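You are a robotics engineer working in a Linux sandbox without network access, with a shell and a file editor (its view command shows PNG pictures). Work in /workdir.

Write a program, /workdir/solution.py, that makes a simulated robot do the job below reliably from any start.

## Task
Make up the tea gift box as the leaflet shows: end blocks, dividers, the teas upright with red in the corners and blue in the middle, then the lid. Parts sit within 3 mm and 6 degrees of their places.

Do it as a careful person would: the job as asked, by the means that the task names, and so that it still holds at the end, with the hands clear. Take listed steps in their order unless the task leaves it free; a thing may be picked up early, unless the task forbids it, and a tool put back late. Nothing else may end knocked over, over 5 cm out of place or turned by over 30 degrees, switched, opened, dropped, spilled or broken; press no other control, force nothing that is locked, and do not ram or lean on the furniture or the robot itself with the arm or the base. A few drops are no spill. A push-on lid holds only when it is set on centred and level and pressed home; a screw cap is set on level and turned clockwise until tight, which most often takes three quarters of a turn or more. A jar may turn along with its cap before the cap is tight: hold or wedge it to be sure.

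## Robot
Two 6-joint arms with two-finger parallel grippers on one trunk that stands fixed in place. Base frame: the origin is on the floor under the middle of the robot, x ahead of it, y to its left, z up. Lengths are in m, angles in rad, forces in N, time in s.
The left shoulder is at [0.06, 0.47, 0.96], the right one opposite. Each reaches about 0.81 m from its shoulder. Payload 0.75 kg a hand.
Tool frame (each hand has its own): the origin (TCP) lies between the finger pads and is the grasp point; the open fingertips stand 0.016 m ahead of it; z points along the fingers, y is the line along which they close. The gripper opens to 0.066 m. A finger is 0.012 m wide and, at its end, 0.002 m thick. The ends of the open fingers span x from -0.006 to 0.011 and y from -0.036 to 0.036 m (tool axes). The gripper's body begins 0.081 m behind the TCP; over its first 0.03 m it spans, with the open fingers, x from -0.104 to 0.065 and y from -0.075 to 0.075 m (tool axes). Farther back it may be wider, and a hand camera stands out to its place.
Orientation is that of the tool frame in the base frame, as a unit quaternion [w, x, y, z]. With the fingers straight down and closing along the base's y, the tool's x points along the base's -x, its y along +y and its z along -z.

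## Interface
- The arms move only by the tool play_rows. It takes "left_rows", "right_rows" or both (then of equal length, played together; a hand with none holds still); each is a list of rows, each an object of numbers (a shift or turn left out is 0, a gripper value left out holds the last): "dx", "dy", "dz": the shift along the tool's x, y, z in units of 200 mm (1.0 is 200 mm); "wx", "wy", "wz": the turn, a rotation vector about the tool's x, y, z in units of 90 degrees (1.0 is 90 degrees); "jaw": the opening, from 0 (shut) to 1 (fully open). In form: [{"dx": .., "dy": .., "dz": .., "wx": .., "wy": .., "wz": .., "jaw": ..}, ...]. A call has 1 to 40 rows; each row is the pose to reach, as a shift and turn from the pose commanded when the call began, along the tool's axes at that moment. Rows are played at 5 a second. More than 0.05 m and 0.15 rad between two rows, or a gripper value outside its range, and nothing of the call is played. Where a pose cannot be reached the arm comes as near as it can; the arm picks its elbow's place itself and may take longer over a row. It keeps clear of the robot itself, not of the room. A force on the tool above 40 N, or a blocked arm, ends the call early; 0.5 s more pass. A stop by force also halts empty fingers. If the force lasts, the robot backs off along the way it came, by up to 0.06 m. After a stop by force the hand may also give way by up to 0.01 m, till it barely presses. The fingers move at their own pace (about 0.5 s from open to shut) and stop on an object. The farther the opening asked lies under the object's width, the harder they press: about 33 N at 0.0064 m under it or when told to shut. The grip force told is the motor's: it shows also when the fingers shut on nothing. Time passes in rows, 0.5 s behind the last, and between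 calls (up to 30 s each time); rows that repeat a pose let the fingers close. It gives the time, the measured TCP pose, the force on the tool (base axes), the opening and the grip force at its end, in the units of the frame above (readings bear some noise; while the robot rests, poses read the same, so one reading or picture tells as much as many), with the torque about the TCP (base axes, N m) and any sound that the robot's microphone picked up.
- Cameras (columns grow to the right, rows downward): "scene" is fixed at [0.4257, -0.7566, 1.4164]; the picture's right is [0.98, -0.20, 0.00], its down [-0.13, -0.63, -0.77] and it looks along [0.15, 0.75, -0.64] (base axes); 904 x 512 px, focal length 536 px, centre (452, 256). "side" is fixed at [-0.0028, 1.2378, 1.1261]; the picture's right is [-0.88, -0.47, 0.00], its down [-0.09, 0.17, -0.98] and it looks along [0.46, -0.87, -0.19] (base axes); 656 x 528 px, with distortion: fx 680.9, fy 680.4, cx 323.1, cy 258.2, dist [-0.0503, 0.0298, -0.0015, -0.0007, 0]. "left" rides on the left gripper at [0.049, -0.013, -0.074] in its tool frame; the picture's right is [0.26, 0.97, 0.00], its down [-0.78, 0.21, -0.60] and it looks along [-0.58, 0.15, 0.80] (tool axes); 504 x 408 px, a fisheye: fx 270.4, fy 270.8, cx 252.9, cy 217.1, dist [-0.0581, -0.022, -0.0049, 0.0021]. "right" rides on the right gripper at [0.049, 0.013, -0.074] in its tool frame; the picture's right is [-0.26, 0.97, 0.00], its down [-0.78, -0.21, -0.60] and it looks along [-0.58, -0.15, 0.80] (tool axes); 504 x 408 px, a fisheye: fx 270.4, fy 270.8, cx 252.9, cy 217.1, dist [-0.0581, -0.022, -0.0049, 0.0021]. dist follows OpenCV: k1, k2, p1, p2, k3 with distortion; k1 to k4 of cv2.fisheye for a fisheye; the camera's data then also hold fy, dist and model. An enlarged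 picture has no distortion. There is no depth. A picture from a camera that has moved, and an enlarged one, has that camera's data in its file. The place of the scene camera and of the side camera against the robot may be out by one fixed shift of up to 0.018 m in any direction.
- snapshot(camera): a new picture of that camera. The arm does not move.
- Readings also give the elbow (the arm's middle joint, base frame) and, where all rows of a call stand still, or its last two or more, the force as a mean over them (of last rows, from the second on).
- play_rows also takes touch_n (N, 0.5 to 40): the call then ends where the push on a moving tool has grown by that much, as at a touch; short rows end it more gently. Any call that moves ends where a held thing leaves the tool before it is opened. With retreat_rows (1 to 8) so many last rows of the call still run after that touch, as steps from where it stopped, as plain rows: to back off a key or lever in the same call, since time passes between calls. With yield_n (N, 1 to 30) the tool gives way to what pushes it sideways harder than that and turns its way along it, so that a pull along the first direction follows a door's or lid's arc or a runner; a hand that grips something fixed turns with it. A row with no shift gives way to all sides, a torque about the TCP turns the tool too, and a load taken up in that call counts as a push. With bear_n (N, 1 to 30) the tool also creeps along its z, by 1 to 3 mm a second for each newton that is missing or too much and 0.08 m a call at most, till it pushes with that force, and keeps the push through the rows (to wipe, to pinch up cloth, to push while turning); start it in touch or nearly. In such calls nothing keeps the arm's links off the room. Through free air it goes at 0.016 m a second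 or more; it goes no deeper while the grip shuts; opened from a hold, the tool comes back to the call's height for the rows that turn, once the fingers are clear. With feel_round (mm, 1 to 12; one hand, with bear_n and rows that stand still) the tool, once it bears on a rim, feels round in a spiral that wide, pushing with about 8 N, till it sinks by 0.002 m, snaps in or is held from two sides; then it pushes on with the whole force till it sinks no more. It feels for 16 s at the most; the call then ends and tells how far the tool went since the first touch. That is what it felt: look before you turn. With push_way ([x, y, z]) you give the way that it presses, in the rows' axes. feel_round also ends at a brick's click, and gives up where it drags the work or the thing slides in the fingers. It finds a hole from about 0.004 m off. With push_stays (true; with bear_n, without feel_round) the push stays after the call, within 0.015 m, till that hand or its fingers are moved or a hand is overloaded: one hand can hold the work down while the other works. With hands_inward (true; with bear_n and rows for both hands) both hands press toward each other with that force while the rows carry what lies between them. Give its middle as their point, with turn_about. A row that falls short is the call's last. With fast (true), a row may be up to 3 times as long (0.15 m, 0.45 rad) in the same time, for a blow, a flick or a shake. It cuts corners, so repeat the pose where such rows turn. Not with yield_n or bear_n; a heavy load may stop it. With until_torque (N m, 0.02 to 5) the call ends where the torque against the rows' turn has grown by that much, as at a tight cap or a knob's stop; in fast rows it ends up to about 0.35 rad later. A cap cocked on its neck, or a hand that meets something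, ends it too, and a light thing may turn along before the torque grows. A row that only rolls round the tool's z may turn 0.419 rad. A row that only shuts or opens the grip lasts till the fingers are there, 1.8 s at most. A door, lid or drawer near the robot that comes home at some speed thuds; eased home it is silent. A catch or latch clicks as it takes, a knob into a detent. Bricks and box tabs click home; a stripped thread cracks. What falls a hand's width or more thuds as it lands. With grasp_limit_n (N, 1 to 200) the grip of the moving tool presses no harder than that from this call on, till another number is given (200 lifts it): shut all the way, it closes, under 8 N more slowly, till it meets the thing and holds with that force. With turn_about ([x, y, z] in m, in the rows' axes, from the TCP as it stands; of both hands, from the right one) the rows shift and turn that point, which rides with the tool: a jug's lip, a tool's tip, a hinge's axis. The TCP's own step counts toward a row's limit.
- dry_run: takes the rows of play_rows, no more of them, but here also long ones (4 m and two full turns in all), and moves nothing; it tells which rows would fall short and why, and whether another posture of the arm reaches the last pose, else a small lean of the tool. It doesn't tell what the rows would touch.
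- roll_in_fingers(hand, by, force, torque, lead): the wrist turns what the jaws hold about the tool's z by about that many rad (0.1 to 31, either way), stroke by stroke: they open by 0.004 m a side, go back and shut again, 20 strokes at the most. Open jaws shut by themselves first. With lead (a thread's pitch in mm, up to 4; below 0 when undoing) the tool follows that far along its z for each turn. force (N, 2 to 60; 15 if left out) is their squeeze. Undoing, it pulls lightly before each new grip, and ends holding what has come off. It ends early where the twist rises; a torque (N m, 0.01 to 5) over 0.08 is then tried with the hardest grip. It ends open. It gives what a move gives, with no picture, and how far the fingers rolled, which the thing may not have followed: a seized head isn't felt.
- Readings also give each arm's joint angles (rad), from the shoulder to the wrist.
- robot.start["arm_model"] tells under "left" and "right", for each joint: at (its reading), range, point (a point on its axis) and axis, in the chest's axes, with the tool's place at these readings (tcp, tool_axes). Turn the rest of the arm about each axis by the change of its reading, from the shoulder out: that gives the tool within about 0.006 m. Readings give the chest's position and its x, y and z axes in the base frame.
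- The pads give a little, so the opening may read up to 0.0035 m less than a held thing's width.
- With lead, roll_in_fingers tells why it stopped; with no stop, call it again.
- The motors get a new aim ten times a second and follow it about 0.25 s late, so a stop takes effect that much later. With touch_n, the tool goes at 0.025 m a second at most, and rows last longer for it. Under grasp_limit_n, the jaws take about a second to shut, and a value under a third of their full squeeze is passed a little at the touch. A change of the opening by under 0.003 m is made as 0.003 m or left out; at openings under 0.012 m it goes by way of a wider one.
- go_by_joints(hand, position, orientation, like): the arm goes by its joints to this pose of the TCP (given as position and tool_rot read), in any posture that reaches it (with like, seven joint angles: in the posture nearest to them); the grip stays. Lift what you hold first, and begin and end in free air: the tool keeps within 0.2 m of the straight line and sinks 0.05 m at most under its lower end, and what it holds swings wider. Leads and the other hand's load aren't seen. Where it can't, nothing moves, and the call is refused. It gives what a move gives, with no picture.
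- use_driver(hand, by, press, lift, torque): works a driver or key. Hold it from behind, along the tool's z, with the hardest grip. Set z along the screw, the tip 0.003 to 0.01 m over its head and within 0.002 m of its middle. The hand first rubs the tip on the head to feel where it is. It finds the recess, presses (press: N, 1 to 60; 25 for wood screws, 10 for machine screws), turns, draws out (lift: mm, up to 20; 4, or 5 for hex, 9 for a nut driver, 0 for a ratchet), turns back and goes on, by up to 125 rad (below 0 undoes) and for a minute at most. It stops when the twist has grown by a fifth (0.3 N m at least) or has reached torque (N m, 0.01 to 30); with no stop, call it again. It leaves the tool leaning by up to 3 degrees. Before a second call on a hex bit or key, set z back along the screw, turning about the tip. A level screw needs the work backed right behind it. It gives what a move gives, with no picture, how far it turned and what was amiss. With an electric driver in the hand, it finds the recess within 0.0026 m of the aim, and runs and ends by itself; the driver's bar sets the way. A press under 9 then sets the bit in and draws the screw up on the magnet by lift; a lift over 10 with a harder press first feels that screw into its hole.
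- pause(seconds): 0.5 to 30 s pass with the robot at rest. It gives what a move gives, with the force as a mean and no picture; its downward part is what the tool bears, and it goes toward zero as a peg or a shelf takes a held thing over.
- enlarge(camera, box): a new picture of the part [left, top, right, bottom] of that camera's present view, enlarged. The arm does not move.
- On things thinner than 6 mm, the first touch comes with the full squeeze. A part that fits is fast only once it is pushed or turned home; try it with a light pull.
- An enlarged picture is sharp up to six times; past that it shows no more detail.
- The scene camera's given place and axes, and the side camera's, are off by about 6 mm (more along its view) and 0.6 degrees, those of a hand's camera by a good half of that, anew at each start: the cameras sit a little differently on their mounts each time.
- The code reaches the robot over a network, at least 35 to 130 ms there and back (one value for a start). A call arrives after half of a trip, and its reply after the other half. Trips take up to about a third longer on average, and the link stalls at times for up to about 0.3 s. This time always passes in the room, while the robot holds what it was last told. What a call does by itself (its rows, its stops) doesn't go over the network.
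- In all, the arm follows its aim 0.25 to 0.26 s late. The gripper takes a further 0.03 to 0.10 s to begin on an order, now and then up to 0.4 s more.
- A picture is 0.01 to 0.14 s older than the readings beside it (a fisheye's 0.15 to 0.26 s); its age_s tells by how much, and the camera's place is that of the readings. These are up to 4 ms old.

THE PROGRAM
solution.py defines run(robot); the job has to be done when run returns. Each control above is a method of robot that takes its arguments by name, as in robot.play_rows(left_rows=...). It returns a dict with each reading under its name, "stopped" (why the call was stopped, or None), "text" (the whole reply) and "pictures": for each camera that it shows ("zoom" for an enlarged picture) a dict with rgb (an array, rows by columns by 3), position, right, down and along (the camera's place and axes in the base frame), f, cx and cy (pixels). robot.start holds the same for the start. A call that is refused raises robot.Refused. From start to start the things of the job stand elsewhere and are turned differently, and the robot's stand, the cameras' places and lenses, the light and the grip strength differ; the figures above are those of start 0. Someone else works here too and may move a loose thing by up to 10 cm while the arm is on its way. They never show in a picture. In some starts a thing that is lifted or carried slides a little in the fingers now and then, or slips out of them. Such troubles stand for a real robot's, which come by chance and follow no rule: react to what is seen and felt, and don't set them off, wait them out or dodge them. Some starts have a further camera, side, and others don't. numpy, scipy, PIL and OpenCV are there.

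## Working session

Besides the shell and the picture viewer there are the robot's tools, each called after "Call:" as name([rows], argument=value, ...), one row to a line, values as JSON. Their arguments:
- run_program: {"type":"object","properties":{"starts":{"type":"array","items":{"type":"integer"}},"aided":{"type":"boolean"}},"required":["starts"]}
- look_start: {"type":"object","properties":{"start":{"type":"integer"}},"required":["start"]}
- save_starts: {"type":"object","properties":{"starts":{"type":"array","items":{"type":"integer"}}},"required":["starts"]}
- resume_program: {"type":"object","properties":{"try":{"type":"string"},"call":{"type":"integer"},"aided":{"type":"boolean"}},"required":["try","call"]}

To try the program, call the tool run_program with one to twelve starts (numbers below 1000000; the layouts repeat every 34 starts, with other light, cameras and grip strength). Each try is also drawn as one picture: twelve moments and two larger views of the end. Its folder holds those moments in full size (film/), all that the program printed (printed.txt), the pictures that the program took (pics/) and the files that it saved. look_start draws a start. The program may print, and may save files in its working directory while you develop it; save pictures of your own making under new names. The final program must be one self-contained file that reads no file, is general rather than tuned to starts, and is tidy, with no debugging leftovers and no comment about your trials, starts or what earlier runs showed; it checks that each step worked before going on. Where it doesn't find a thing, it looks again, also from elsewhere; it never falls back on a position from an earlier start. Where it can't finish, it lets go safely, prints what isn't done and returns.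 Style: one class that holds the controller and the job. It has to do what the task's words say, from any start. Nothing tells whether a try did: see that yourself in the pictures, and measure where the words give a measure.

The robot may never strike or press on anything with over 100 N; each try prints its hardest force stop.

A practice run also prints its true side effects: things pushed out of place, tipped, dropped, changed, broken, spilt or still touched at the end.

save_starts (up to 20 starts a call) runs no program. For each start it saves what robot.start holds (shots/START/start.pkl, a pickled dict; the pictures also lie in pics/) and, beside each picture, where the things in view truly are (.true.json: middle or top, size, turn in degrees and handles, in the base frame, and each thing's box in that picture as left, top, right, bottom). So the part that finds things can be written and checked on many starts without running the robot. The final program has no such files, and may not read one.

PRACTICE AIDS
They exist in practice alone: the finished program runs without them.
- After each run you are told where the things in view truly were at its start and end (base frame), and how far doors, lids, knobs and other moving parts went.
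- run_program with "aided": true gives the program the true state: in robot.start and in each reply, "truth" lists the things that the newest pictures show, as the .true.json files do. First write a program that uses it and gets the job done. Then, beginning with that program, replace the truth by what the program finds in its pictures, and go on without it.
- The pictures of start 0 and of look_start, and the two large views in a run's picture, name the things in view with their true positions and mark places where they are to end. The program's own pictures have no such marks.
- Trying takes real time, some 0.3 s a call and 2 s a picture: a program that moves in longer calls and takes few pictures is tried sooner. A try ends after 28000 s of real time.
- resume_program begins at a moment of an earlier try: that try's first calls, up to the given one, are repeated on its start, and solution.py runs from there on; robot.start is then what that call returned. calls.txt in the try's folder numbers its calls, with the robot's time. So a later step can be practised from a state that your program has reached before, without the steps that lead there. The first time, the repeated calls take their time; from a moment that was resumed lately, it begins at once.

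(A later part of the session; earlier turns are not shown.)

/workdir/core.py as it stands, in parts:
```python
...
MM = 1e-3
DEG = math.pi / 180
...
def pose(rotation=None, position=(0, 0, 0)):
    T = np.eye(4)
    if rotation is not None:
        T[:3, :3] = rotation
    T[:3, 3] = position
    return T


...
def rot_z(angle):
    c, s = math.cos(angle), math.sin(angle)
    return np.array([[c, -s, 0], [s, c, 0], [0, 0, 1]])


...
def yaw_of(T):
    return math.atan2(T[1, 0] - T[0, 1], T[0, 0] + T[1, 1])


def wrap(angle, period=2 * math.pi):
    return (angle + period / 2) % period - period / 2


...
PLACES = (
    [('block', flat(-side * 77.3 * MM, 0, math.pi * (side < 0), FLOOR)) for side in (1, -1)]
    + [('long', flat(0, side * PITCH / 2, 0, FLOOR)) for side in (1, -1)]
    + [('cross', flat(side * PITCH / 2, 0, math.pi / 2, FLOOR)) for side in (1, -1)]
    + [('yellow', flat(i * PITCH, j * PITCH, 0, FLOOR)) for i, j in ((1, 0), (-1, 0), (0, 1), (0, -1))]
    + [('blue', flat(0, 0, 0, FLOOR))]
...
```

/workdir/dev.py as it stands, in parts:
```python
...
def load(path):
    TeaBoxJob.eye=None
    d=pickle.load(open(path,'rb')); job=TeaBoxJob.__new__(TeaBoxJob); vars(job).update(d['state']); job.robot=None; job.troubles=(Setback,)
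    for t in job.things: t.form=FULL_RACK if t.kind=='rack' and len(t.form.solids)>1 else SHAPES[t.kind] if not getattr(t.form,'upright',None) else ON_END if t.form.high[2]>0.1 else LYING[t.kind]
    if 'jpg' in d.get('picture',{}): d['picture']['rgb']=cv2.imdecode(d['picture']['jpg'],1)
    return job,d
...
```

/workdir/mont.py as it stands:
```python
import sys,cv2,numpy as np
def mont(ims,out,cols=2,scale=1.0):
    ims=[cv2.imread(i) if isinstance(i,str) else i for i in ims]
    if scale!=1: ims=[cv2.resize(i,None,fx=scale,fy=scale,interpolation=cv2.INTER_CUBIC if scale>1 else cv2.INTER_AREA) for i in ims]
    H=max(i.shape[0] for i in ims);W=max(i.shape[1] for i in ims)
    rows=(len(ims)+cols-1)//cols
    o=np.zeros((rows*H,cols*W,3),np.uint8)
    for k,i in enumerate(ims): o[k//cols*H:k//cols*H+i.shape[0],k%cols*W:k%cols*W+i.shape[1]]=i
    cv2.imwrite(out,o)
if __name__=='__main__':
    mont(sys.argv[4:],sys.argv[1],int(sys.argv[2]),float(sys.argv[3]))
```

```bash
cd /workdir; cat src/40_model* src/30_vision*
```

```text
class TeaBoxJob:
    """Makes up the tea gift box, and holds the controller that it is done with.

    All that is known of the arms' errors and of the things' places is kept in one Kalman filter. Its
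    nodes are poses on a parent (the stand, an arm's link, a hand, the box); the hands' cameras feed it.
    """

    def __init__(self, robot):
        self.robot, self.reply = robot, robot.start
        self.troubles = (Setback, robot.Refused, ValueError)    # the last: a fit or a plan has no solution
        self.rng = np.random.default_rng(0)
        self.cov, self.nodes, self.things = np.zeros((0, 0)), [], []
        self.stand = self.add_node(None, shift(z=-BENCH_HEIGHT), (0, 0, 12, 0.3, 0.3, 0))
        self.arms = [self.make_arm('left', 1), self.make_arm('right', -1)]
        self.eye = Bag(name='scene', mount=np.eye(4), gains=None, hand=self.add_node(
            self.stand, camera_pose(robot.start['pictures']['scene']), (12, 12, 15, 0.6, 0.6, 0.6)))
        for kind, count in COUNTS.items():
            for _ in range(count):
                self.add_thing(kind, None, np.eye(4), np.zeros(6)).lost = True
        self.box, self.rack, self.leaflet = (self.of_kind(kind)[0] for kind in ('box', 'rack', 'leaflet'))
        self.rack.form = FULL_RACK
        self.bench, self.move, self.setbacks, self.drift = None, None, 0, np.zeros(2)
        self.filled = [None] * len(PLACES)

    # ------------------------------------------------------------ what is known

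    @staticmethod
    def variances(sigmas):
        return np.diag((np.array(sigmas) * np.repeat([MM, DEG], 3)) ** 2)

    def add_node(self, parent, local, sigmas):
        """sigmas: the doubt along and about its own axes, in millimetres and degrees."""
        node = Bag(at=slice(len(self.cov), len(self.cov) + 6), parent=parent, pose=local, rates=np.eye(6))
        self.cov = block_diag(self.cov, self.variances(sigmas))
        self.nodes.append(node)
        return node

    def make_arm(self, name, side):
        arm = Bag(name=name, side=side, shoulder=shift(0.06, 0.47 * side, 0.96), offsets=np.zeros(6),
                  gains=None, opening=JAW_SPAN, command=None, q=None, parked=False, rising=np.zeros(6, bool),
                  lag=np.zeros((2, 6)))
        arm.base = self.add_node(self.stand, arm.shoulder, (3, 3, 3, 0.4, 0.4, 0.4))
        arm.links = self.add_node(arm.base, np.eye(4), np.zeros(6))
        self.cov[arm.links.at, arm.links.at] = np.diag((np.array([1.5, 0.8, 0.8, 4.5, 2, 3.5]) * DEG) ** 2)
        arm.wrist = self.add_node(arm.links, np.eye(4), (2, 2, 2, 0.4, 0.4, 0.4))
        arm.hand = self.add_node(arm.wrist, np.eye(4), np.zeros(6))
        read = self.read_pose(arm)
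        arm.mount = arm.given_mount = inv(read) @ camera_pose(self.robot.start['pictures'][name])
        self.set_joints(arm, read)
        return arm

    def read_pose(self, arm):
        w, x, y, z = self.reply[arm.name + '_tool_rot']
        return pose(Rotation.from_quat([x, y, z, w]).as_matrix(), self.reply[arm.name + '_position'])

    def set_joints(self, arm, read):
        """Takes in a read tool pose. The hand's own small error is forgotten as the arm moves."""
        q = arm_joints(inv(arm.shoulder) @ read)
        kept = 0.0 if arm.q is None else math.exp(-np.abs(q - arm.q).sum() / 0.6)
        arm.q, at = q, arm.hand.at
        arm.links.pose, arm.links.rates = arm_pose(q + arm.offsets)
        arm.hand.pose = twist(kept * untwist(arm.hand.pose))
        self.cov[at] *= kept
        self.cov[:, at] *= kept
        self.cov[at, at] += (1.005 - kept ** 2) * self.variances((0.7, 0.7, 0.7, 0.22, 0.22, 0.22))

    def where(self, node):
        return np.eye(4) if node is None else self.where(node.parent) @ node.pose

    def rates(self, node):
        """How the node twists, in its own frame, with the filter's state."""
        if node is None:
            return np.zeros((6, len(self.cov)))
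        rates = adjoint(inv(node.pose)) @ self.rates(node.parent)
        rates[:, node.at] += node.rates
        return rates

    def relative(self, thing, node):
        """A thing's pose in the frame of a node, and how it twists there with the filter's state."""
        T = inv(self.where(node)) @ self.where(thing)
        return T, self.rates(thing) - adjoint(inv(T)) @ self.rates(node)

    def turn_frame(self, thing, turn):
        """Turns a thing's own frame about its axis."""
        thing.pose, rates = thing.pose @ turn, adjoint(inv(turn))
        self.cov[thing.at] = rates @ self.cov[thing.at]
        self.cov[:, thing.at] = self.cov[:, thing.at] @ rates.T

    def put(self, thing, parent, local, sigmas):
        """Forgets all about where a thing was."""
        thing.parent, thing.pose = parent, local
        self.cov[thing.at] = self.cov[:, thing.at] = 0
        self.cov[thing.at, thing.at] = self.variances(sigmas)

    def add_thing(self, kind, parent, local, sigmas):
        thing = self.add_node(parent, local, sigmas)
        vars(thing).update(kind=kind, form=SHAPES[kind], lost=False, sides_known=True)
        self.things.append(thing)
        return thing

    def of_kind(self, *kinds):
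        return [thing for thing in self.things if thing.kind in kinds]

    def on_bench(self):
        return [thing for thing in self.things if thing.parent is None and not thing.lost]

    def correct(self, change):
        for node in self.nodes:
            if change[node.at].any():
                node.pose = node.pose @ twist(change[node.at])
        for arm in self.arms:
            arm.offsets = arm.offsets + change[arm.links.at]
            arm.links.pose, arm.links.rates = arm_pose(arm.q + arm.offsets)

    def surprise(self, arm, thing, fit):
        """The squared number of standard deviations by which a fit differs from what was expected."""
        T, rates = self.relative(thing, arm.hand)
        off = untwist(inv(fit.pose) @ inv(arm.mount) @ T)
        return off @ np.linalg.solve(np.eye(6) + fit.information @ rates @ self.cov @ rates.T, fit.information @ off)

    def fuse(self, arm, thing, fit):
        """Takes a fit of a thing in this arm's picture into the filter."""
        change = np.zeros(len(self.cov))
        for _ in range(4):
            T, rates = self.relative(thing, arm.hand)
            off = untwist(inv(fit.pose) @ inv(arm.mount) @ T) - rates @ change
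            shared = self.cov @ rates.T
            gain = shared @ np.linalg.inv(np.eye(6) + fit.information @ rates @ shared)
            step = gain @ (fit.pull - fit.information @ off) - change
            self.correct(step)
            change += step
            if np.abs(step).max() < 3 * MM:
                break
        self.cov -= gain @ fit.information @ shared.T
        self.cov = (self.cov + self.cov.T) / 2

# ---------------------------------------------------------------- seeing shapes in a picture
# An item is a pair: a shape and its pose in the camera's frame.

BENCH_TINT = np.array([1.08, 1.0, 0.78])    # pictures are balanced so that the bench has this colour


def ramp(value, low, high):
    return np.clip((value - low) / (high - low), 0, 1)


def colour_maps(rgb):
    """How much each pixel looks like each colour of the parts, from 0 to 1; NONE is the bench."""
    r, g, b = cv2.split(cv2.GaussianBlur(rgb, (0, 0), 0.8))
    total = r + g + b + 40
    warm = (r - b) / (r + b + 30)
    yellowish = (g - b) / (g + b + 30)
    reddish = (r - g) / (r + g + 30)
    maps = np.zeros((HAND + 1,) + r.shape, np.float32)
    maps[GREEN] = ramp(-reddish, 0.02, 0.08) * ramp(yellowish, -0.04, -0.01)
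    maps[RED] = ramp((r - 2 * g + b) / total, 0.04, 0.12) * ramp(reddish, 0.06, 0.13)
    maps[YELLOW] = ramp(yellowish, 0.18, 0.3) * ramp(reddish, 0.25, 0.17)
    maps[BLUE] = ramp(-yellowish, 0.025, 0.08) * ramp(-warm, 0.07, 0.14)
    plain = 1 - maps[GREEN:BLUE + 1].max(0)
    maps[DARK] = ramp(total, 420, 300) * ramp(warm, 0.11, 0.05) * plain
    maps[WHITE] = ramp(total, 280, 400) * ramp(warm, 0.13, 0.07) * plain
    maps[WOOD] = ramp(warm, 0.17, 0.27) * ramp(reddish, 0.03, 0.08) * (1 - maps[RED])
    maps[NONE] = plain * (1 - maps[DARK])
    return maps


def camera_pose(picture):
    u, _, vt = np.linalg.svd(np.column_stack([picture['right'], picture['down'], picture['along']]))
    return pose(u @ vt, picture['position'])


def view_of(picture, gains):
    """glare is where the red of a picture is at its limit, burnt where all three colours are."""
    raw = picture['rgb'].astype(np.float32)
    rgb = raw * np.float32(gains)
    return Bag(f=picture['f'], centre=np.array([picture['cx'], picture['cy']]) - 0.5,
               size=np.array(rgb.shape[1::-1]), maps=colour_maps(rgb),
               glare=ramp(raw[..., 0], 235, 250), burnt=ramp(cv2.blur(raw.min(2), (3, 3)), 236, 248),
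               levels=cv2.GaussianBlur(np.sqrt(rgb + 10), (0, 0), 0.6))


def white_balance(pictures):
    """Gains that give the bench, which is the commonest warm colour in the pictures, its own tint."""
    pixels = np.vstack([picture['rgb'][::4, ::4].reshape(-1, 3) for picture in pictures]).astype(float)
    pixels = pixels[(pixels.max(1) < 235) & (pixels[:, 1] > 70) & (pixels[:, 0] > 1.1 * pixels[:, 2])]
    return BENCH_TINT / np.median(pixels / pixels[:, 1:2], axis=0)


def project(view, points):
    return points[..., :2] / np.maximum(points[..., 2:], 0.005) * view.f + view.centre


def rays(view, pixels):
    return np.concatenate([(pixels - view.centre) / view.f, np.ones_like(pixels[..., :1])], -1)


def inside(view, pixels, margin=0):
    return ((pixels >= margin) & (pixels <= view.size - 1 - margin)).all(-1)


def lookup(image, pixels):
    """The image's values at pixels (an array of any shape by 2), interpolated."""
    count = pixels.size // 2
    grid = np.zeros((-(-max(count, 1) // 256) * 256, 2), np.float32)
    grid[:count] = pixels.reshape(-1, 2)
    values = cv2.remap(image, grid.reshape(-1, 256, 2), None, cv2.INTER_LINEAR)
    return values.reshape(len(grid), -1)[:count].reshape(pixels.shape[:-1] + image.shape[2:])


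def cast(items, directions):
    """What rays from the camera meet first: its depth, the item's number and its colour."""
    depth = np.full(len(directions), np.inf)
    owner, colour = np.full(len(directions), -1), np.full(len(directions), NONE)
    units = directions / np.linalg.norm(directions, axis=1, keepdims=True)
    for index, (form, T) in enumerate(items):
        middle = apply(T, form.middle)
        outside = middle @ middle - form.radius ** 2
        near = np.flatnonzero(units @ middle > math.sqrt(outside)) if outside > 0 else np.arange(len(units))
        if not len(near):
            continue
        normals = form.planes[:, :3] @ T[:3, :3].T
        along = (normals @ directions[near].T).astype(np.float32)
        along[along == 0] = 1e-9
        reach = (normals @ T[:3, 3] - form.planes[:, 3]).astype(np.float32)[:, None] / along
        enter = np.maximum.reduceat(np.where(along < 0, reach, 0), form.starts)
        leave = np.minimum.reduceat(np.where(along > 0, reach, np.inf), form.starts)
        enter[enter >= leave] = np.inf
        first = enter.min(0)
        wins = first < depth[near]
        hit = near[wins]
        depth[hit], owner[hit], colour[hit] = first[wins], index, form.colours[enter.argmin(0)[wins]]
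    return depth, owner, colour


def edge_points(form, eye, step):
    """Points along a shape's edges as seen from eye, their tangents and their edges' numbers."""
    if form.upright:
        points, tangents, numbers = edge_points(form.looks, apply(inv(form.tipped), eye), step)
        return apply(form.tipped, points), tangents @ form.tipped[:3, :3].T, numbers
    edges, distance = [form.edges], math.hypot(eye[0], eye[1])
    for radius, low, high in form.drums:
        if distance > radius:
            for angle in math.atan2(eye[1], eye[0]) + np.array([-1, 1]) * math.acos(radius / distance):
                edges.append([[(radius * math.cos(angle), radius * math.sin(angle), z) for z in (low, high)]])
    edges = np.concatenate(edges)
    spans = edges[:, 1] - edges[:, 0]
    lengths = np.linalg.norm(spans, axis=1)
    counts = np.round(lengths / step).astype(int)
    number = np.repeat(np.arange(len(edges)), counts)
    fraction = (np.arange(len(number)) - np.repeat(np.cumsum(counts) - counts, counts) + 0.5) / counts[number]
    points = [edges[number, 0] + spans[number] * fraction[:, None]]
    tangents, numbers = [spans[number] / lengths[number, None]], [number]
    for radius, low, high in form.drums:
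        ring = circle(1.0, max(16, int(2 * math.pi * radius / step)))
        for j, z in enumerate(np.unique([low, high])):
            points.append(np.c_[ring * radius, np.full(len(ring), z)])
            tangents.append(np.c_[-ring[:, 1], ring[:, 0], np.zeros(len(ring))])
            numbers.append(len(edges) + 4 * j + np.arange(len(ring)) * 4 // len(ring))
    return np.vstack(points), np.vstack(tangents), np.concatenate(numbers)


def visible_edges(view, item, others):
    """The points of an item's edges that the camera should see, and the colours on both sides of them."""
    form, T = item
    eye = inv(T)[:3, 3]
    step = min(5 * max(np.linalg.norm(eye - form.middle), 0.06) / view.f, max(form.radius / 20, 3 * MM))
    points, tangents, edge = edge_points(form, eye, step)
    points = apply(T, points)
    pixels = project(view, points)
    along = project(view, points + tangents @ T[:3, :3].T * 1e-4) - pixels
    length = np.linalg.norm(along, axis=1)
    keep = (points[:, 2] > 0.02) & inside(view, pixels, 5) & (length * points[:, 2] > 0.25e-4 * view.f)
    points, pixels, edge = points[keep], pixels[keep], edge[keep]
    normal = along[keep, ::-1] * (1, -1) / length[keep, None]
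    probes = rays(view, np.vstack([pixels + offset * normal for offset in (0, -2.5, 2.5)]))
    depth, owner, colour = (found.reshape(3, -1) for found in cast([item] + others, probes))
    screened = (owner[1:] > 0) & (depth[1:] < points[:, 2] - 4 * MM)
    keep = (depth[0] > points[:, 2] - 0.4 * MM) & ~screened.any(0) & (colour != HAND).all(0)
    x, y, w = (points[keep, 0] / points[keep, 2], points[keep, 1] / points[keep, 2], 1 / points[keep, 2])
    u, v = normal[keep].T
    rates = view.f * np.column_stack([u * w, v * w, -(u * x + v * y) * w, -u * x * y - v * (1 + y * y),
                                      u * (1 + x * x) + v * x * y, v * x - u * y])
    return Bag(edge=edge[keep], pixel=pixels[keep], normal=normal[keep], colours=colour[1:, keep].T,
               scale=view.f * w, rates=rates @ adjoint(T), outline=(owner[1, keep] == 0) != (owner[2, keep] == 0),
               share=keep.sum() * step / form.radius)


def edge_candidates(view, samples, reach):
    """For each sample the likeliest edges across it: their offsets in pixels and their merits."""
    offsets = np.arange(-reach - 3, reach + 4)
    line = samples.pixel[:, None] + offsets[None, :, None] * samples.normal[:, None]
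    aside = (samples.normal[:, ::-1] * (1.5, -1.5))[:, None]
    profile = sum(lookup(view.levels, line + k * aside) for k in (-1, 0, 1)) / 3
    step = profile[:, 2:] - profile[:, :-2]
    grey = step.mean(2)
    strength = np.sqrt(grey ** 2 + 2 * ((step - grey[..., None]) ** 2).sum(2))
    left, peak, right = strength[:, 1:-3], strength[:, 2:-2], strength[:, 3:-1]
    exact = offsets[3:-3] + 0.5 * (left - right) / np.minimum(left - 2 * peak + right, -1e-6)
    merit = peak ** 2 / (peak ** 2 + 0.35 ** 2) * ((peak > left) & (peak >= right) & (peak > 0.12))
    merit *= inside(view, line[:, 3:-3], 3)
    likeness = np.zeros(line.shape[:2], np.float32)
    for colour in np.unique(samples.colours[samples.colours != NONE]):
        sign = (samples.colours[:, 1] == colour).astype(int) - (samples.colours[:, 0] == colour)
        rows = np.flatnonzero(sign)
        likeness[rows] += sign[rows, None] * lookup(view.maps[colour], line[rows])
    merit *= np.clip(0.5 + 0.7 * (likeness[:, 5:-1] - likeness[:, 1:-5]), 0.1, 1)
    best = np.argsort(-merit, axis=1)[:, :3 + reach // 5]
    merit = np.take_along_axis(merit, best, 1)
    return np.where(merit > 0, np.take_along_axis(exact, best, 1), 0).astype(np.float32), merit


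def search_edges(view, samples, rates, rng):
    """The step, in units of its spread, that lays most samples on edges; rates take it to pixels."""
    reach = int(np.clip(2.7 * np.percentile(np.linalg.norm(rates, axis=1), 97), 4, 48))
    offsets, merit = edge_candidates(view, samples, reach)
    apart = (np.arange(-reach - 1, reach + 2, dtype=np.float32) - offsets[..., None]) ** 2
    rows = np.arange(len(rates)) * (2 * reach + 3) + reach + 1
    trials, blur = np.vstack([np.zeros(6), rng.normal(size=(600, 6))]), max(reach / 7, 1.5)
    while True:
        table = (merit[..., None] * np.exp(apart / (-2 * blur ** 2))).max(1)
        table[:, [0, -1]] = 0
        moved = np.rint(trials @ rates.T).clip(-reach - 1, reach + 1).astype(int)
        score = 120 * table.ravel()[rows + moved].mean(1) - 0.5 * (trials ** 2).sum(1)
        elite = trials[np.argsort(-score)[:40]]
        if blur < 1.1:
            return elite[0]
        local = np.linalg.cholesky(np.linalg.inv(rates.T @ rates / len(rates) * 3 / blur ** 2 + 2 * np.eye(6)))
        a, b, c = elite[rng.integers(40, size=(3, 300))]
        trials = np.vstack([elite, a + (b - c) * rng.uniform(0, 0.7, (300, 1)) + rng.normal(size=(300, 6)) @ local.T])
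        blur *= 0.75


def colour_cover(view, item, others, samples):
    """The share of the item's visible surface that has the colour it should have."""
    low, high = samples.pixel.min(0), samples.pixel.max(0)
    pixels = np.dstack(np.meshgrid(*np.linspace(low, high, 22).T)).reshape(-1, 2)
    _, owner, colour = cast([item] + others, rays(view, pixels))
    agrees = []
    for each in np.unique(colour[owner == 0]):
        if each in (WHITE, WOOD):
            likeness = 1 - np.maximum(view.maps[GREEN], view.maps[BLUE])
        else:
            printed = 1.8 if each in (RED, BLUE) else 1.0
            likeness = np.maximum(printed * view.maps[each], 0.5 * (view.glare if each == YELLOW else view.burnt))
        agrees.append(lookup(likeness, pixels[(owner == 0) & (colour == each)]))
    return float(np.concatenate(agrees).mean()) if agrees else 0.0


def match(view, item, others, spread, rng):
    """Fits an item to the picture, within a spread (the covariance of its twist) of where it is.

    Gives its pose, the information and the pull of the edges on its twist there, and the share of
    its edges and colour that the picture bears out; None if too little of it is in view.
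    """
    form, start = item
    values, vectors = np.linalg.eigh(spread)
    root, z = vectors * np.sqrt(np.maximum(values, 1e-14)), np.zeros(6)
    for blur in (None, 2.2, 1.3, 1.0):
        T = start @ twist(root @ z)
        samples = visible_edges(view, (form, T), others)
        if len(samples.edge) < 14:
            return None
        rates = samples.rates @ root
        if blur is None:
            z = search_edges(view, samples, rates, rng)
            continue
        offsets, merit = edge_candidates(view, samples, int(2 + 2 * blur))
        step = np.zeros(6)
        for _ in range(4):
            near = merit * np.exp(-0.5 * ((offsets - (rates @ step)[:, None]) / blur) ** 2)
            total = near.sum(1)
            wanted, sure = (near * offsets).sum(1) / (total + 1e-9), total / (total + 0.1)
            bias = 0.25 ** 2 + (0.12 * MM * samples.scale) ** 2
            weight = sure / ((0.6 * blur) ** 2 + np.bincount(samples.edge, sure)[samples.edge] * bias)
            step = np.linalg.solve(rates.T @ (rates * weight[:, None]) + np.eye(6), rates.T @ (weight * wanted) - z)
        z = z + step
    borne, plain = np.minimum(total / 0.25, 1), samples.outline | (samples.colours[:, 0] != samples.colours[:, 1])
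    legible = 1 - 0.95 * lookup(view.burnt, samples.pixel) * (1 - borne)
    return Bag(form=form, pose=T, information=samples.rates.T @ (samples.rates * weight[:, None]),
               pull=samples.rates.T @ (weight * wanted), share=samples.share * legible.mean(),
               support=float(np.average(borne, weights=(0.4 + 1.6 * plain) * legible)),
               cover=colour_cover(view, (form, T), others, samples))


def bench_grid(step, z=0.0):
    x, y = np.meshgrid(np.arange(0.16, 0.96, step), np.arange(-0.8, 0.72, step), indexing='ij')
    return np.dstack([x, y, np.full(x.shape, z)])


def outline_hits(view, camera, form, others, count):
    """Poses on the bench at which the picture, laid flat at the shape's top, shows its outline."""
    step = (2.5 if form.radius < 0.1 else 4) * MM
    grid = bench_grid(step, form.top)
    points = apply(inv(camera), grid)
    seen = inside(view, project(view, points), 3) & (points[..., 2] > 0.03)
    if seen.sum() < 100:
        return []
    rows, columns = np.flatnonzero(seen.any(1)), np.flatnonzero(seen.any(0))
    crop = np.s_[rows[0]:rows[-1] + 1, columns[0]:columns[-1] + 1]
    grid, points, seen = grid[crop], points[crop], seen[crop]
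    seen[seen] = cast(others, points[seen] / points[seen][:, 2:])[0] > points[seen][:, 2]
    seen = cv2.erode(seen.astype(np.float32), np.ones((3, 3)))
    pixels = project(view, points)
    levels = lookup(view.levels, pixels)
    gx, gy = (cv2.Sobel(levels, -1, dx, 1 - dx) * seen[..., None] for dx in (0, 1))
    energy, *field = (cv2.GaussianBlur(part.sum(2), (0, 0), 0.9)
                      for part in (gx * gx + gy * gy, gy * gy - gx * gx, -2 * gx * gy))
    field = [part / (energy + 12) for part in field]
    colour = cv2.GaussianBlur(lookup(view.maps[form.colours[0]], pixels) * seen, (0, 0), 1.0)
    outline, tangents, _ = edge_points(form, np.array([0, 0, 1e3]), step / 2)
    level = (np.abs(outline[:, 2] - form.top) < 1e-4) & (np.abs(tangents[:, 2]) < 0.1)
    outline, angles = outline[level], np.arctan2(tangents[level, 1], tangents[level, 0])
    half = int(np.linalg.norm(outline, axis=1).max() / step) + 2
    turns = max(1, round(2 * math.pi / max(form.repeats, 2) / (2.0 * step / form.radius)))
    best, best_yaw = np.zeros(seen.shape, np.float32), np.zeros(seen.shape)
    for yaw in np.arange(turns) * 2 * math.pi / max(form.repeats, 2) / turns:
        def mean_along(image, values):
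            kernel = np.zeros((2 * half + 1,) * 2, np.float32)
            np.add.at(kernel, tuple(np.rint(outline @ rot_z(yaw).T / step + half).astype(int).T[:2]), values)
            return cv2.filter2D(image, -1, kernel / len(outline), borderType=cv2.BORDER_CONSTANT)

        edges = mean_along(field[0], np.cos(2 * (angles + yaw))) + mean_along(field[1], np.sin(2 * (angles + yaw)))
        score = np.maximum(edges, 0) * (0.1 + np.minimum(mean_along(colour, 1.0), 0.5))
        best_yaw[score > best] = yaw
        best = np.maximum(best, score)
    peaks = np.argwhere((best == cv2.dilate(best, np.ones((9, 9)))) & (best > 0.03))
    peaks = peaks[np.argsort(-best[tuple(peaks.T)])[:count]]
    return [flat(*grid[i, j, :2], best_yaw[i, j]) for i, j in peaks]
```

```bash
cd /workdir; cat tail_dev.py; cat build.py; cat t_cmp.py; cat t_true.py; cat ov.sh lg.sh
```

```text
CFG = @CFG@


class Dev(TeaBoxJob):
    def say(s, *a):
        print(f"#{s.robot.n} t={s.reply['time']:.0f}", *a, file=open('log.txt', 'a'))

    def photograph(s, arm):
        p = super().photograph(arm)
        s.truth = s.robot.log[-1].get('truth')
        dump(s, f'look{s.robot.n:04d}', picture=p, arm=arm.name)
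        return p

    def overview(s, point, radius):
        v = super().overview(point, radius)
        dump(s, f'look{s.robot.n:04d}', picture=s.robot.last['pictures']['zoom'], arm='scene')
        s.robot.notes = ['E:']
        return v

    def check(s, arm, view, thing):
        s.fits = []
        r = super().check(arm, view, thing)
        f = s.fits[-1] if s.fits else None
        if f or r is not None:
          s.robot.notes.append(f"{thing.kind[:3]}{ {True: '', False: '!NO', None: '?'}[r]}" + (f"({f.support:.2f},{f.cover:.1f},{f.share:.0f}){'*' * (len(s.fits) - 1)}" if f else ''))
        s.fits = []
        return r

    def fit_thing(s, *a, **k):
        f = super().fit_thing(*a, **k)
        getattr(s, 'fits', []).append(f)
        return f

    def follow(s, arm, *a, **k):
        if s.robot.notes:
            s.say('   eye', ' '.join(s.robot.notes), s.held_text(arm))
        s.robot.notes = []
        r = super().follow(arm, *a, **k)
        s.say('   look', arm.name[0], ' '.join(s.robot.notes), s.held_text(arm))
        s.robot.notes = []
        return r

    def held_text(s, arm):
        for t in s.things:
            if t.parent is arm.hand:
                seat = getattr(s, 'seat', None)
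                base = s.where(s.box) @ s.seat_of(t.kind, seat) if seat is not None else np.eye(4)
                return f'| in hand {untwist(inv(s.grasp @ PINCH) @ inv(t.pose) @ PINCH) / U6}' + (f' seat {untwist(inv(base) @ s.where(t)) / U6}' if seat is not None else '')
        return ''

    def play(s, arm, path, learn=0.35, opening=None):
        free = learn
        q0, lag = arm.q.copy(), arm.lag.copy()
        try:
            super().play(arm, path, learn, opening)
        finally:
            s.robot.moves.append(dict(n=s.robot.n, arm=arm.name, q0=q0, path=path, q=arm.q.copy(), cmd=arm_joints(arm.command), lag=lag, free=free))
            off = arm_pose(arm.q)[0] @ PINCH
            off = (off[:3, 3] - (arm_pose(path[-1])[0] @ PINCH)[:3, 3]) / MM
            s.say('   move', arm.name[0], len(path), f'L{learn}', 'miss', off, 'F', s.reply[arm.name + '_ft_force'], s.reply.get('sound') or '')

    def set_jaws(s, arm, opening, **k):
        super().set_jaws(arm, opening, **k)
        s.say('   jaws', arm.name[0], f'{opening * 1e3:.0f} -> {arm.opening * 1e3:.1f}', s.reply[arm.name + '_grip_force'])

    def carry_out(s, m):
        if m.cost < 1e3:
            s.say('MOVE', m.thing.kind, m.arm.name, 'place', m.place if not m.thing.form.upright else 'UP' if m.target[2, 0] > .7 else 'TURN', f'cost {m.cost:.1f} tilt {math.acos(-m.grasp[2, 2]) / DEG:.0f}', s.where(m.thing)[:2, 3])
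            s.grasp, s.seat = m.grasp, m.target if m.place is not None else None
        super().carry_out(m)

    def deliver(s):
        m = s.move
        if m.tries: s.say('NOTE again', m.tries)
        done = sum(map(bool, s.filled))
        if done in CFG.get('topple', []) and m.place is not None and done not in s.robot.toppled:
            s.robot.toppled.append(done)
            s.topple(m)
        super().deliver()
        s.say('DONE', m.thing.kind, untwist(inv(m.target) @ m.thing.pose) / U6 if m.place is not None else m.thing.pose[:2, 3])

    def topple(s, m):
        arm, thing = m.arm, m.thing
        spots = s.free_spots(thing)
        tools = np.concatenate([spots @ pose(rot_y(a * DEG)) @ inv(thing.pose) for a in np.array((1, -1)) * (30 if thing.kind == 'block' else 62)])
        pts = s.outer_points(arm)
        tools[:, 2, 3] += 10 * MM - carry_points(tools, pts)[..., 2].min(1)
        cost = s.hold_costs(tools[None], 0.3)[s.arms.index(arm), 0] + 60 * (s.clearance(carry_points(tools, pts), [thing]) < 8 * MM)
        cost += 60 * (carry_points(tools, pts)[..., 0].min(1) < 0.24) + 60 * (np.linalg.norm(tools[:, :2, 3] - (0.06, 0.47 * arm.side), axis=1) > 0.6)
        tool = tools[np.argmin(cost + s.rng.uniform(0, 12, len(cost)))]
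        s.say('NOTE topple', thing.kind, tool[:3, 3], cost.min())
        s.hover(arm, tool)
        s.glide(arm, tool)
        s.set_jaws(arm, JAW_SPAN)
        raise Setback('toppled on purpose')

    def recover(s):
        import sys
        s.say('SETBACK', sys.exc_info()[1])
        if isinstance(sys.exc_info()[1], ValueError):
            traceback.print_exc(limit=-2, file=sys.stdout)
        super().recover()

    def survey(s, arm, aims):
        s.say('SURVEY' if s.bench is None else 'NOTE survey', arm.name, len(aims), [t.kind for t in s.things if t.lost] if s.bench is not None else '')
        super().survey(arm, aims)

    def view_box(s, arm, *a):
        r = super().view_box(arm, *a)
        s.say('VIEW', ' | '.join(f'{t.kind[:3]} {np.round(untwist(inv(turned_like(PLACES[i][1], t.pose, t.form.repeats)) @ t.pose) / U6, 1)}' for i, t in enumerate(s.filled) if t))
        if s.truth:
            tr = s.truth['things'] if isinstance(s.truth, dict) else s.truth
            box = [t for t in tr if t['name'] == 'tea gift box']
            if box:
                B = flat(*box[0]['centre'][:2], box[0]['yaw'] * DEG, .74)
                B = turned_like(B, s.box.pose, 2)
                out = []
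                for t in tr:
                    p = apply(inv(B), t['centre']) / MM
                    if np.abs(p[:2]).max() < 90 and t is not box[0]:
                        out.append(f"{t['name'][:6]} {np.round(p, 1)} y{wrap(t['yaw'] - yaw_of(B) / DEG, 90):.0f} t{t['tilt']}")
                s.say('TRUE', ' | '.join(out))
        return r

    def true_up(s, *a):
        s.say('NOTE true up')
        super().true_up(*a)

    def pass_gate(s, arm, thing, gate, *a):
        n = s.robot.n
        r = super().pass_gate(arm, thing, gate, *a)
        s.say('GATE', thing.kind, f'{gate.level * 1e3:.0f}', 'ok' if r else 'BLOCKED', f'calls {s.robot.n - n}')
        return r

    def sink(s, arm, thing, seat, height):
        r = super().sink(arm, thing, seat, height)
        s.say('SINK', thing.kind, f'{height * 1e3:.0f}', 'ok' if r else 'BLOCKED')
        return r

    def trim(s, arm, thing, target, height):
        n, a = s.robot.n, (s.in_box(thing) - target)[:2, 3] / MM
        super().trim(arm, thing, target, height)
        s.say('TRIM', thing.kind, s.robot.n - n, a, (s.in_box(thing) - target)[:3, 3] / MM)

    def fit_lid(s, *a):
        r = super().fit_lid(*a)
        s.say('GATE lid', 'ok' if r else 'BLOCKED')
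        return r

    def snug(s, index):
        s.say('SNUG', index)
        super().snug(index)

    def drag(s, site):
        s.say('DRAG', s.box.pose[:2, 3], yaw_of(s.box.pose) / DEG, '->', site[:2, 3], yaw_of(site) / DEG)
        super().drag(site)
        s.say('DRAGGED', untwist(inv(site) @ s.box.pose) / U6)

    def side_evidence(s, arm, view, thing):
        e = super().side_evidence(arm, view, thing)
        s.say('SIDE', thing.kind, thing.pose[:2, 3], f'{yaw_of(thing.pose) / DEG:.0f} evidence {e:.1f}')
        return e

    def step(s):
        dump(s, f'step{s.robot.n:04d}')
        s.say('STEP', sum(t is not None for t in s.filled))
        super().step()


def run(robot):
    spy = Spy(robot)
    spy.moves, spy.notes, spy.toppled = [], [], []
    if CFG.get('resume'):
        d = pickle.load(open('/workdir/runs/' + CFG['resume'], 'rb'))
        job = Dev.__new__(Dev)
        vars(job).update(d['state'])
        job.robot, spy.n = spy, d['n']
        job.robot.start, job.troubles = robot.start, (Setback, robot.Refused)
        for t in job.things:
            t.form = FULL_RACK if t.kind=='rack' and len(t.form.solids)>1 else SHAPES[t.kind] if not getattr(t.form,'upright',None) else ON_END if t.form.high[2]>0.1 else LYING[t.kind]
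    else:
        job = Dev(spy)
    try:
        job.do_job()
    except Exception:
        traceback.print_exc(file=__import__('sys').stdout)
    finally:
        dump(job, 'end')
        pickle.dump(dict(log=spy.log, moves=spy.moves), open('log.pkl', 'wb'))
import glob,sys
src=''.join(open(f).read() for f in sorted(glob.glob('/workdir/src/*.py')))
open('/workdir/core.py','w').write(src)
tail=''.join(open(f'/workdir/{f}').read() for f in sys.argv[1:])
open('/workdir/solution.py','w').write(src+tail.replace('@CFG@',open('/workdir/cfg.json').read().strip()))
from dev import *
run=sys.argv[1]
rows=[]
for l in open(f'true{run}.txt'):
    v=[float(x) for x in l.split()]
    s,b,yaw,p=int(v[0]),np.array(v[1:3]),v[3]*DEG,np.array(v[4:]).reshape(-1,2)
    steps=sorted(glob.glob(f'runs/{run}_start{s}/st/step*.pkl'))
    job,_=load(steps[-1]); end,_=load(f'runs/{run}_start{s}/st/end.pkl')
    if abs(wrap(yaw-yaw_of(end.box.pose)))>1.5: yaw+=math.pi
    q=(p-b)@rot_z(yaw)[:2,:2]
    E=[];T=[]
    for i,(k,P) in enumerate(PLACES[:15]):
        n=P[:2,3]/MM; t=q[np.linalg.norm(q-n,axis=1).argmin()]-n; e=job.filled[i].pose[:2,3]/MM-n
        rows.append((s,i,*n,*t,*e)); E.append(e);T.append(t)
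    E,T=np.array(E),np.array(T)
    print(s,'mean true',T.mean(0),'mean est',E.mean(0),'resid sd',(T-E-(T-E).mean(0)).std(0),'max est %.1f'%np.linalg.norm(E[6:],axis=1).max(), 'lid turn %.0f'%(wrap(yaw_of(end.filled[15].pose))/DEG))
R=np.array(rows)
for name,idx in dict(block=(0,1),long=(2,3),cross=(4,5),yellow=(6,7,8,9),blue=(10,),red=(11,12,13,14)).items():
    r=R[np.isin(R[:,1],idx)]; sg=np.where(np.abs(r[:,2:4])>1,np.sign(r[:,2:4]),1)
    print(name,'true ms',(r[:,4:6]**2).mean(0),'outward',(r[:,4:6]*sg).mean(0),'est ms',(r[:,6:]**2).mean(0),'outward',(r[:,6:]*sg).mean(0),'diff ms',((r[:,4:6]-r[:,6:])**2).mean(0))
import sys,math,numpy as np
# lines: start | box x y yaw | 15 pairs (mm) in the order printed: 2 blocks, long cross long cross, 9 teas
def rot(a): return np.array([[math.cos(a),-math.sin(a)],[math.sin(a),math.cos(a)]])
kinds='B B L C L C r y r y b y r y r'.split()
nom={'B':[(77.3,0),(-77.3,0)],'L':[(0,23.5),(0,-23.5)],'C':[(23.5,0),(-23.5,0)],'b':[(0,0)],
     'r':[(i*47,j*47) for i in(1,-1) for j in(1,-1)],'y':[(47,0),(-47,0),(0,47),(0,-47)]}
for l in sys.stdin:
    v=[float(x) for x in l.split()]
    if not v: continue
    s,b,yaw,p=int(v[0]),np.array(v[1:3]),math.radians(v[3]),np.array(v[4:]).reshape(-1,2)
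    q=(p-b)@rot(yaw); e=np.array([min((q[i]-n for n in np.array(nom[k])),key=np.linalg.norm) for i,k in enumerate(kinds)])
    d=np.linalg.norm(e,axis=1); i=d.argmax()
    print(s,f'max {d[i]:.1f} ({kinds[i]} {e[i].round(1)}) next {np.sort(d)[-2]:.1f} mean offset {e.mean(0).round(1)}')
#!/bin/bash
# ov.sh RUNNO : one line per move, only what went wrong in full
for d in $(ls -d runs/$1_start* | sort -t t -k3 -n); do echo "== ${d#runs/} $(tail -1 $d/log.txt | cut -d' ' -f1,2) $(grep -c DONE $d/log.txt) done $(tail -1 $d/printed.txt | cut -c1-60)"
grep "MOVE\|GATE\|SETB\|SINK\|SNUG\|DRAG \|STOPPED\|NOTE" $d/log.txt | sed -E 's/ +/ /g; s/ t=[0-9]+//; s/ calls [0-9]+//; s/GATE [a-z]+/G/; s/SINK [a-z]+/S/; s/ cost.*tilt ([0-9]+).*/ t\1/; s/DRAG .*/DRAG/; s/MOVE ([a-z]{3})[a-z]* ([lr])[a-z]* place /M \1 \2/; s/BLOCKED/X/; s/STOPPED.*/STOP/; s/SETBACK (the )?/!/; s/ where it should be//; s/stopped in row.*left the tool.*/SLIP/' | awk '/ M |DRAG|SNUG/{if(s!="")fl(); s=$0; bad=0; next} {if($NF!="ok")bad=1; $1=""; s=s " |" $0} function fl(){ if(bad){printf "\n  %s\n", s} else {split(s,a," "); printf " %s", (a[2]=="M"? (a[4]~/None/?"stage-":"") a[3] : a[2])} } END{fl(); print ""}' | grep -v '^$' | cut -c1-260
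done
#!/bin/bash
# lg.sh RUN from to [m]: compact log between two call numbers
awk -v a=$2 -v b=$3 '{n=substr($1,2)+0} n>=a && n<=b' runs/$1/log.txt | ( [ "$4" = m ] && cat || grep -v " move " ) | sed -E 's/ t=[0-9]+ +/ /; s/\([0-9.]+,[0-9.]+,[0-9]+\)//g; s/ +/ /g; s/\[ /[/g; s/([0-9]\.[0-9])[0-9]/\1/g; s/in hand/H/; s/seat/S/' | cut -c1-${W:-200}
```

```bash
cd /workdir; ls shots | head -3; python - <<'E'
import json,glob
f=sorted(glob.glob('shots/*/pics/*scene*.true.json'))[0]
d=json.load(open(f)); print(json.dumps(d)[:900])
E
cat > t_det.py <<'E'
from dev import *
run=sys.argv[1]; which=[int(a) for a in sys.argv[2:]]
for l in open(f'true{run}.txt'):
    v=[float(x) for x in l.split()]
    s,b,yaw,p=int(v[0]),np.array(v[1:3]),v[3]*DEG,np.array(v[4:]).reshape(-1,2)
    if s not in which: continue
    steps=sorted(glob.glob(f'runs/{run}_start{s}/st/step*.pkl'))
    job,_=load(steps[-1]); end,_=load(f'runs/{run}_start{s}/st/end.pkl')
    if abs(wrap(yaw-yaw_of(end.box.pose)))>1.5: yaw+=math.pi
    q=(p-b)@rot_z(yaw)[:2,:2]
    print(s)
    for i,(k,P) in enumerate(PLACES[:15]):
        n=P[:2,3]/MM; t=q[np.linalg.norm(q-n,axis=1).argmin()]-n; e=job.filled[i].pose[:2,3]/MM-n
        print('  ',k,n.round(0),t.round(1),e.round(1))
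E
python t_det.py 039 5; python t_det.py 041 135 140
```

```text
0
1
10
{"time_s": 0.0, "things": [{"name": "tea gift box", "centre": [0.53, 0.131, 0.76], "size": [0.177, 0.145, 0.04], "yaw": -30.0, "tilt": 0, "foot_top_z": [0.74, 0.78], "box": [363, 194, 468, 264]}, {"name": "grooved end block", "centre": [0.699, 0.091, 0.768], "size": [0.016, 0.137, 0.056], "yaw": 22.0, "tilt": 0, "foot_top_z": [0.74, 0.796], "box": [479, 197, 527, 255]}, {"name": "grooved end block", "centre": [0.699, -0.129, 0.768], "size": [0.016, 0.137, 0.056], "yaw": -76.0, "tilt": 0, "foot_top_z": [0.74, 0.796], "box": [498, 273, 573, 324]}, {"name": "long divider", "centre": [0.407, 0.381, 0.768], "size": [0.148, 0.003, 0.036], "yaw": -99.0, "tilt": 0, "foot_top_z": [0.75, 0.786], "box": [346, 148, 355, 190]}, {"name": "cross divider", "centre": [0.438, 0.376, 0.768], "size": [0.137, 0.003, 0.036], "yaw": -99.0, "tilt": 0, "foot_top_z": [0.75, 0.786], "box": [360, 148, 367, 190]}, {
5
   block [-77.   0.] [-0.7 -0. ] [-0.2 -0.4]
   block [77.  0.] [-2.3 -1. ] [-1.2 -0.3]
   long [ 0. 24.] [-2.  -0.5] [-1.5 -0.3]
   long [  0. -24.] [-2.  -0.5] [-1.5 -0.6]
   cross [24.  0.] [-1.5 -1. ] [-1.2 -0.4]
   cross [-24.   0.] [-1.5 -1. ] [-0.7 -0.3]
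   yellow [47.  0.] [-1. -1.] [-1.1  0.2]
   yellow [-47.   0.] [-2.  1.] [-2.3  1.8]
   yellow [ 0. 47.] [-1.  0.] [-0.6  0.3]
   yellow [  0. -47.] [-2.  0.] [-1.1  1. ]
   blue [0. 0.] [-3. -1.] [-2.5 -0.4]
   red [47. 47.] [-4. -1.] [-1.5  0.2]
   red [ 47. -47.] [-2. -1.] [-0.6 -0.7]
   red [-47.  47.] [-1.  0.] [-0.6 -0.6]
   red [-47. -47.] [-2.  1.] [-0.8  0.7]
135
   block [-77.   0.] [ 2.4 -1.5] [ 3.1 -0.9]
   block [77.  0.] [ 0.1 -0.2] [-0.1 -0.3]
   long [ 0. 24.] [ 1.7 -0.7] [-0.3 -0.3]
   long [  0. -24.] [ 1.7 -1.4] [ 0.  -0.8]
   cross [24.  0.] [ 2.  -1.1] [-0.2 -0.3]
   cross [-24.   0.] [ 1.3 -1.1] [ 0.1 -0.3]
   yellow [47.  0.] [0.7 0. ] [0.6 0.5]
   yellow [-47.   0.] [ 1.3 -2.5] [ 0.2 -1.7]
   yellow [ 0. 47.] [ 0.3 -0.7] [ 0.7 -0.2]
   yellow [  0. -47.] [ 1.4 -0.4] [0.6 0.6]
   blue [0. 0.] [ 2.  -2.5] [ 1.4 -0.6]
   red [47. 47.] [-0.7  0.4] [-0.   0.8]
   red [ 47. -47.] [ 2.1 -0.4] [1.6 0. ]
   red [-47.  47.] [ 1.2 -1.8] [ 1.  -1.1]
   red [-47. -47.] [ 1.  -1.8] [ 0.3 -0.7]
140
   block [-77.   0.] [ 0.4 -0.2] [0.3 0.4]
   block [77.  0.] [ 0.2 -1.7] [-0.  -0.1]
   long [ 0. 24.] [-0.3 -0.7] [-0.7  0.2]
   long [  0. -24.] [-1.4 -0.8] [-0.9 -0.6]
   cross [24.  0.] [-0.4 -0.7] [-0.5  0.5]
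   cross [-24.   0.] [-0.3 -0.6] [-0.8 -0.2]
   yellow [47.  0.] [-0.2 -0.1] [0.4 0.5]
   yellow [-47.   0.] [0.6 2.3] [0.8 1.8]
   yellow [ 0. 47.] [ 0.1 -0.2] [-0.2 -0.3]
   yellow [  0. -47.] [-0.1  0.2] [0.2 0.2]
   blue [0. 0.] [0. 0.] [0.3 0.4]
   red [47. 47.] [ 1.4 -1.9] [ 1.1 -0.6]
   red [ 47. -47.] [-2.9 -1.7] [-1.3 -0.8]
   red [-47.  47.] [1.2 0.2] [1.1 0.1]
   red [-47. -47.] [-1.9 -0.3] [-0.7 -0.9]
```

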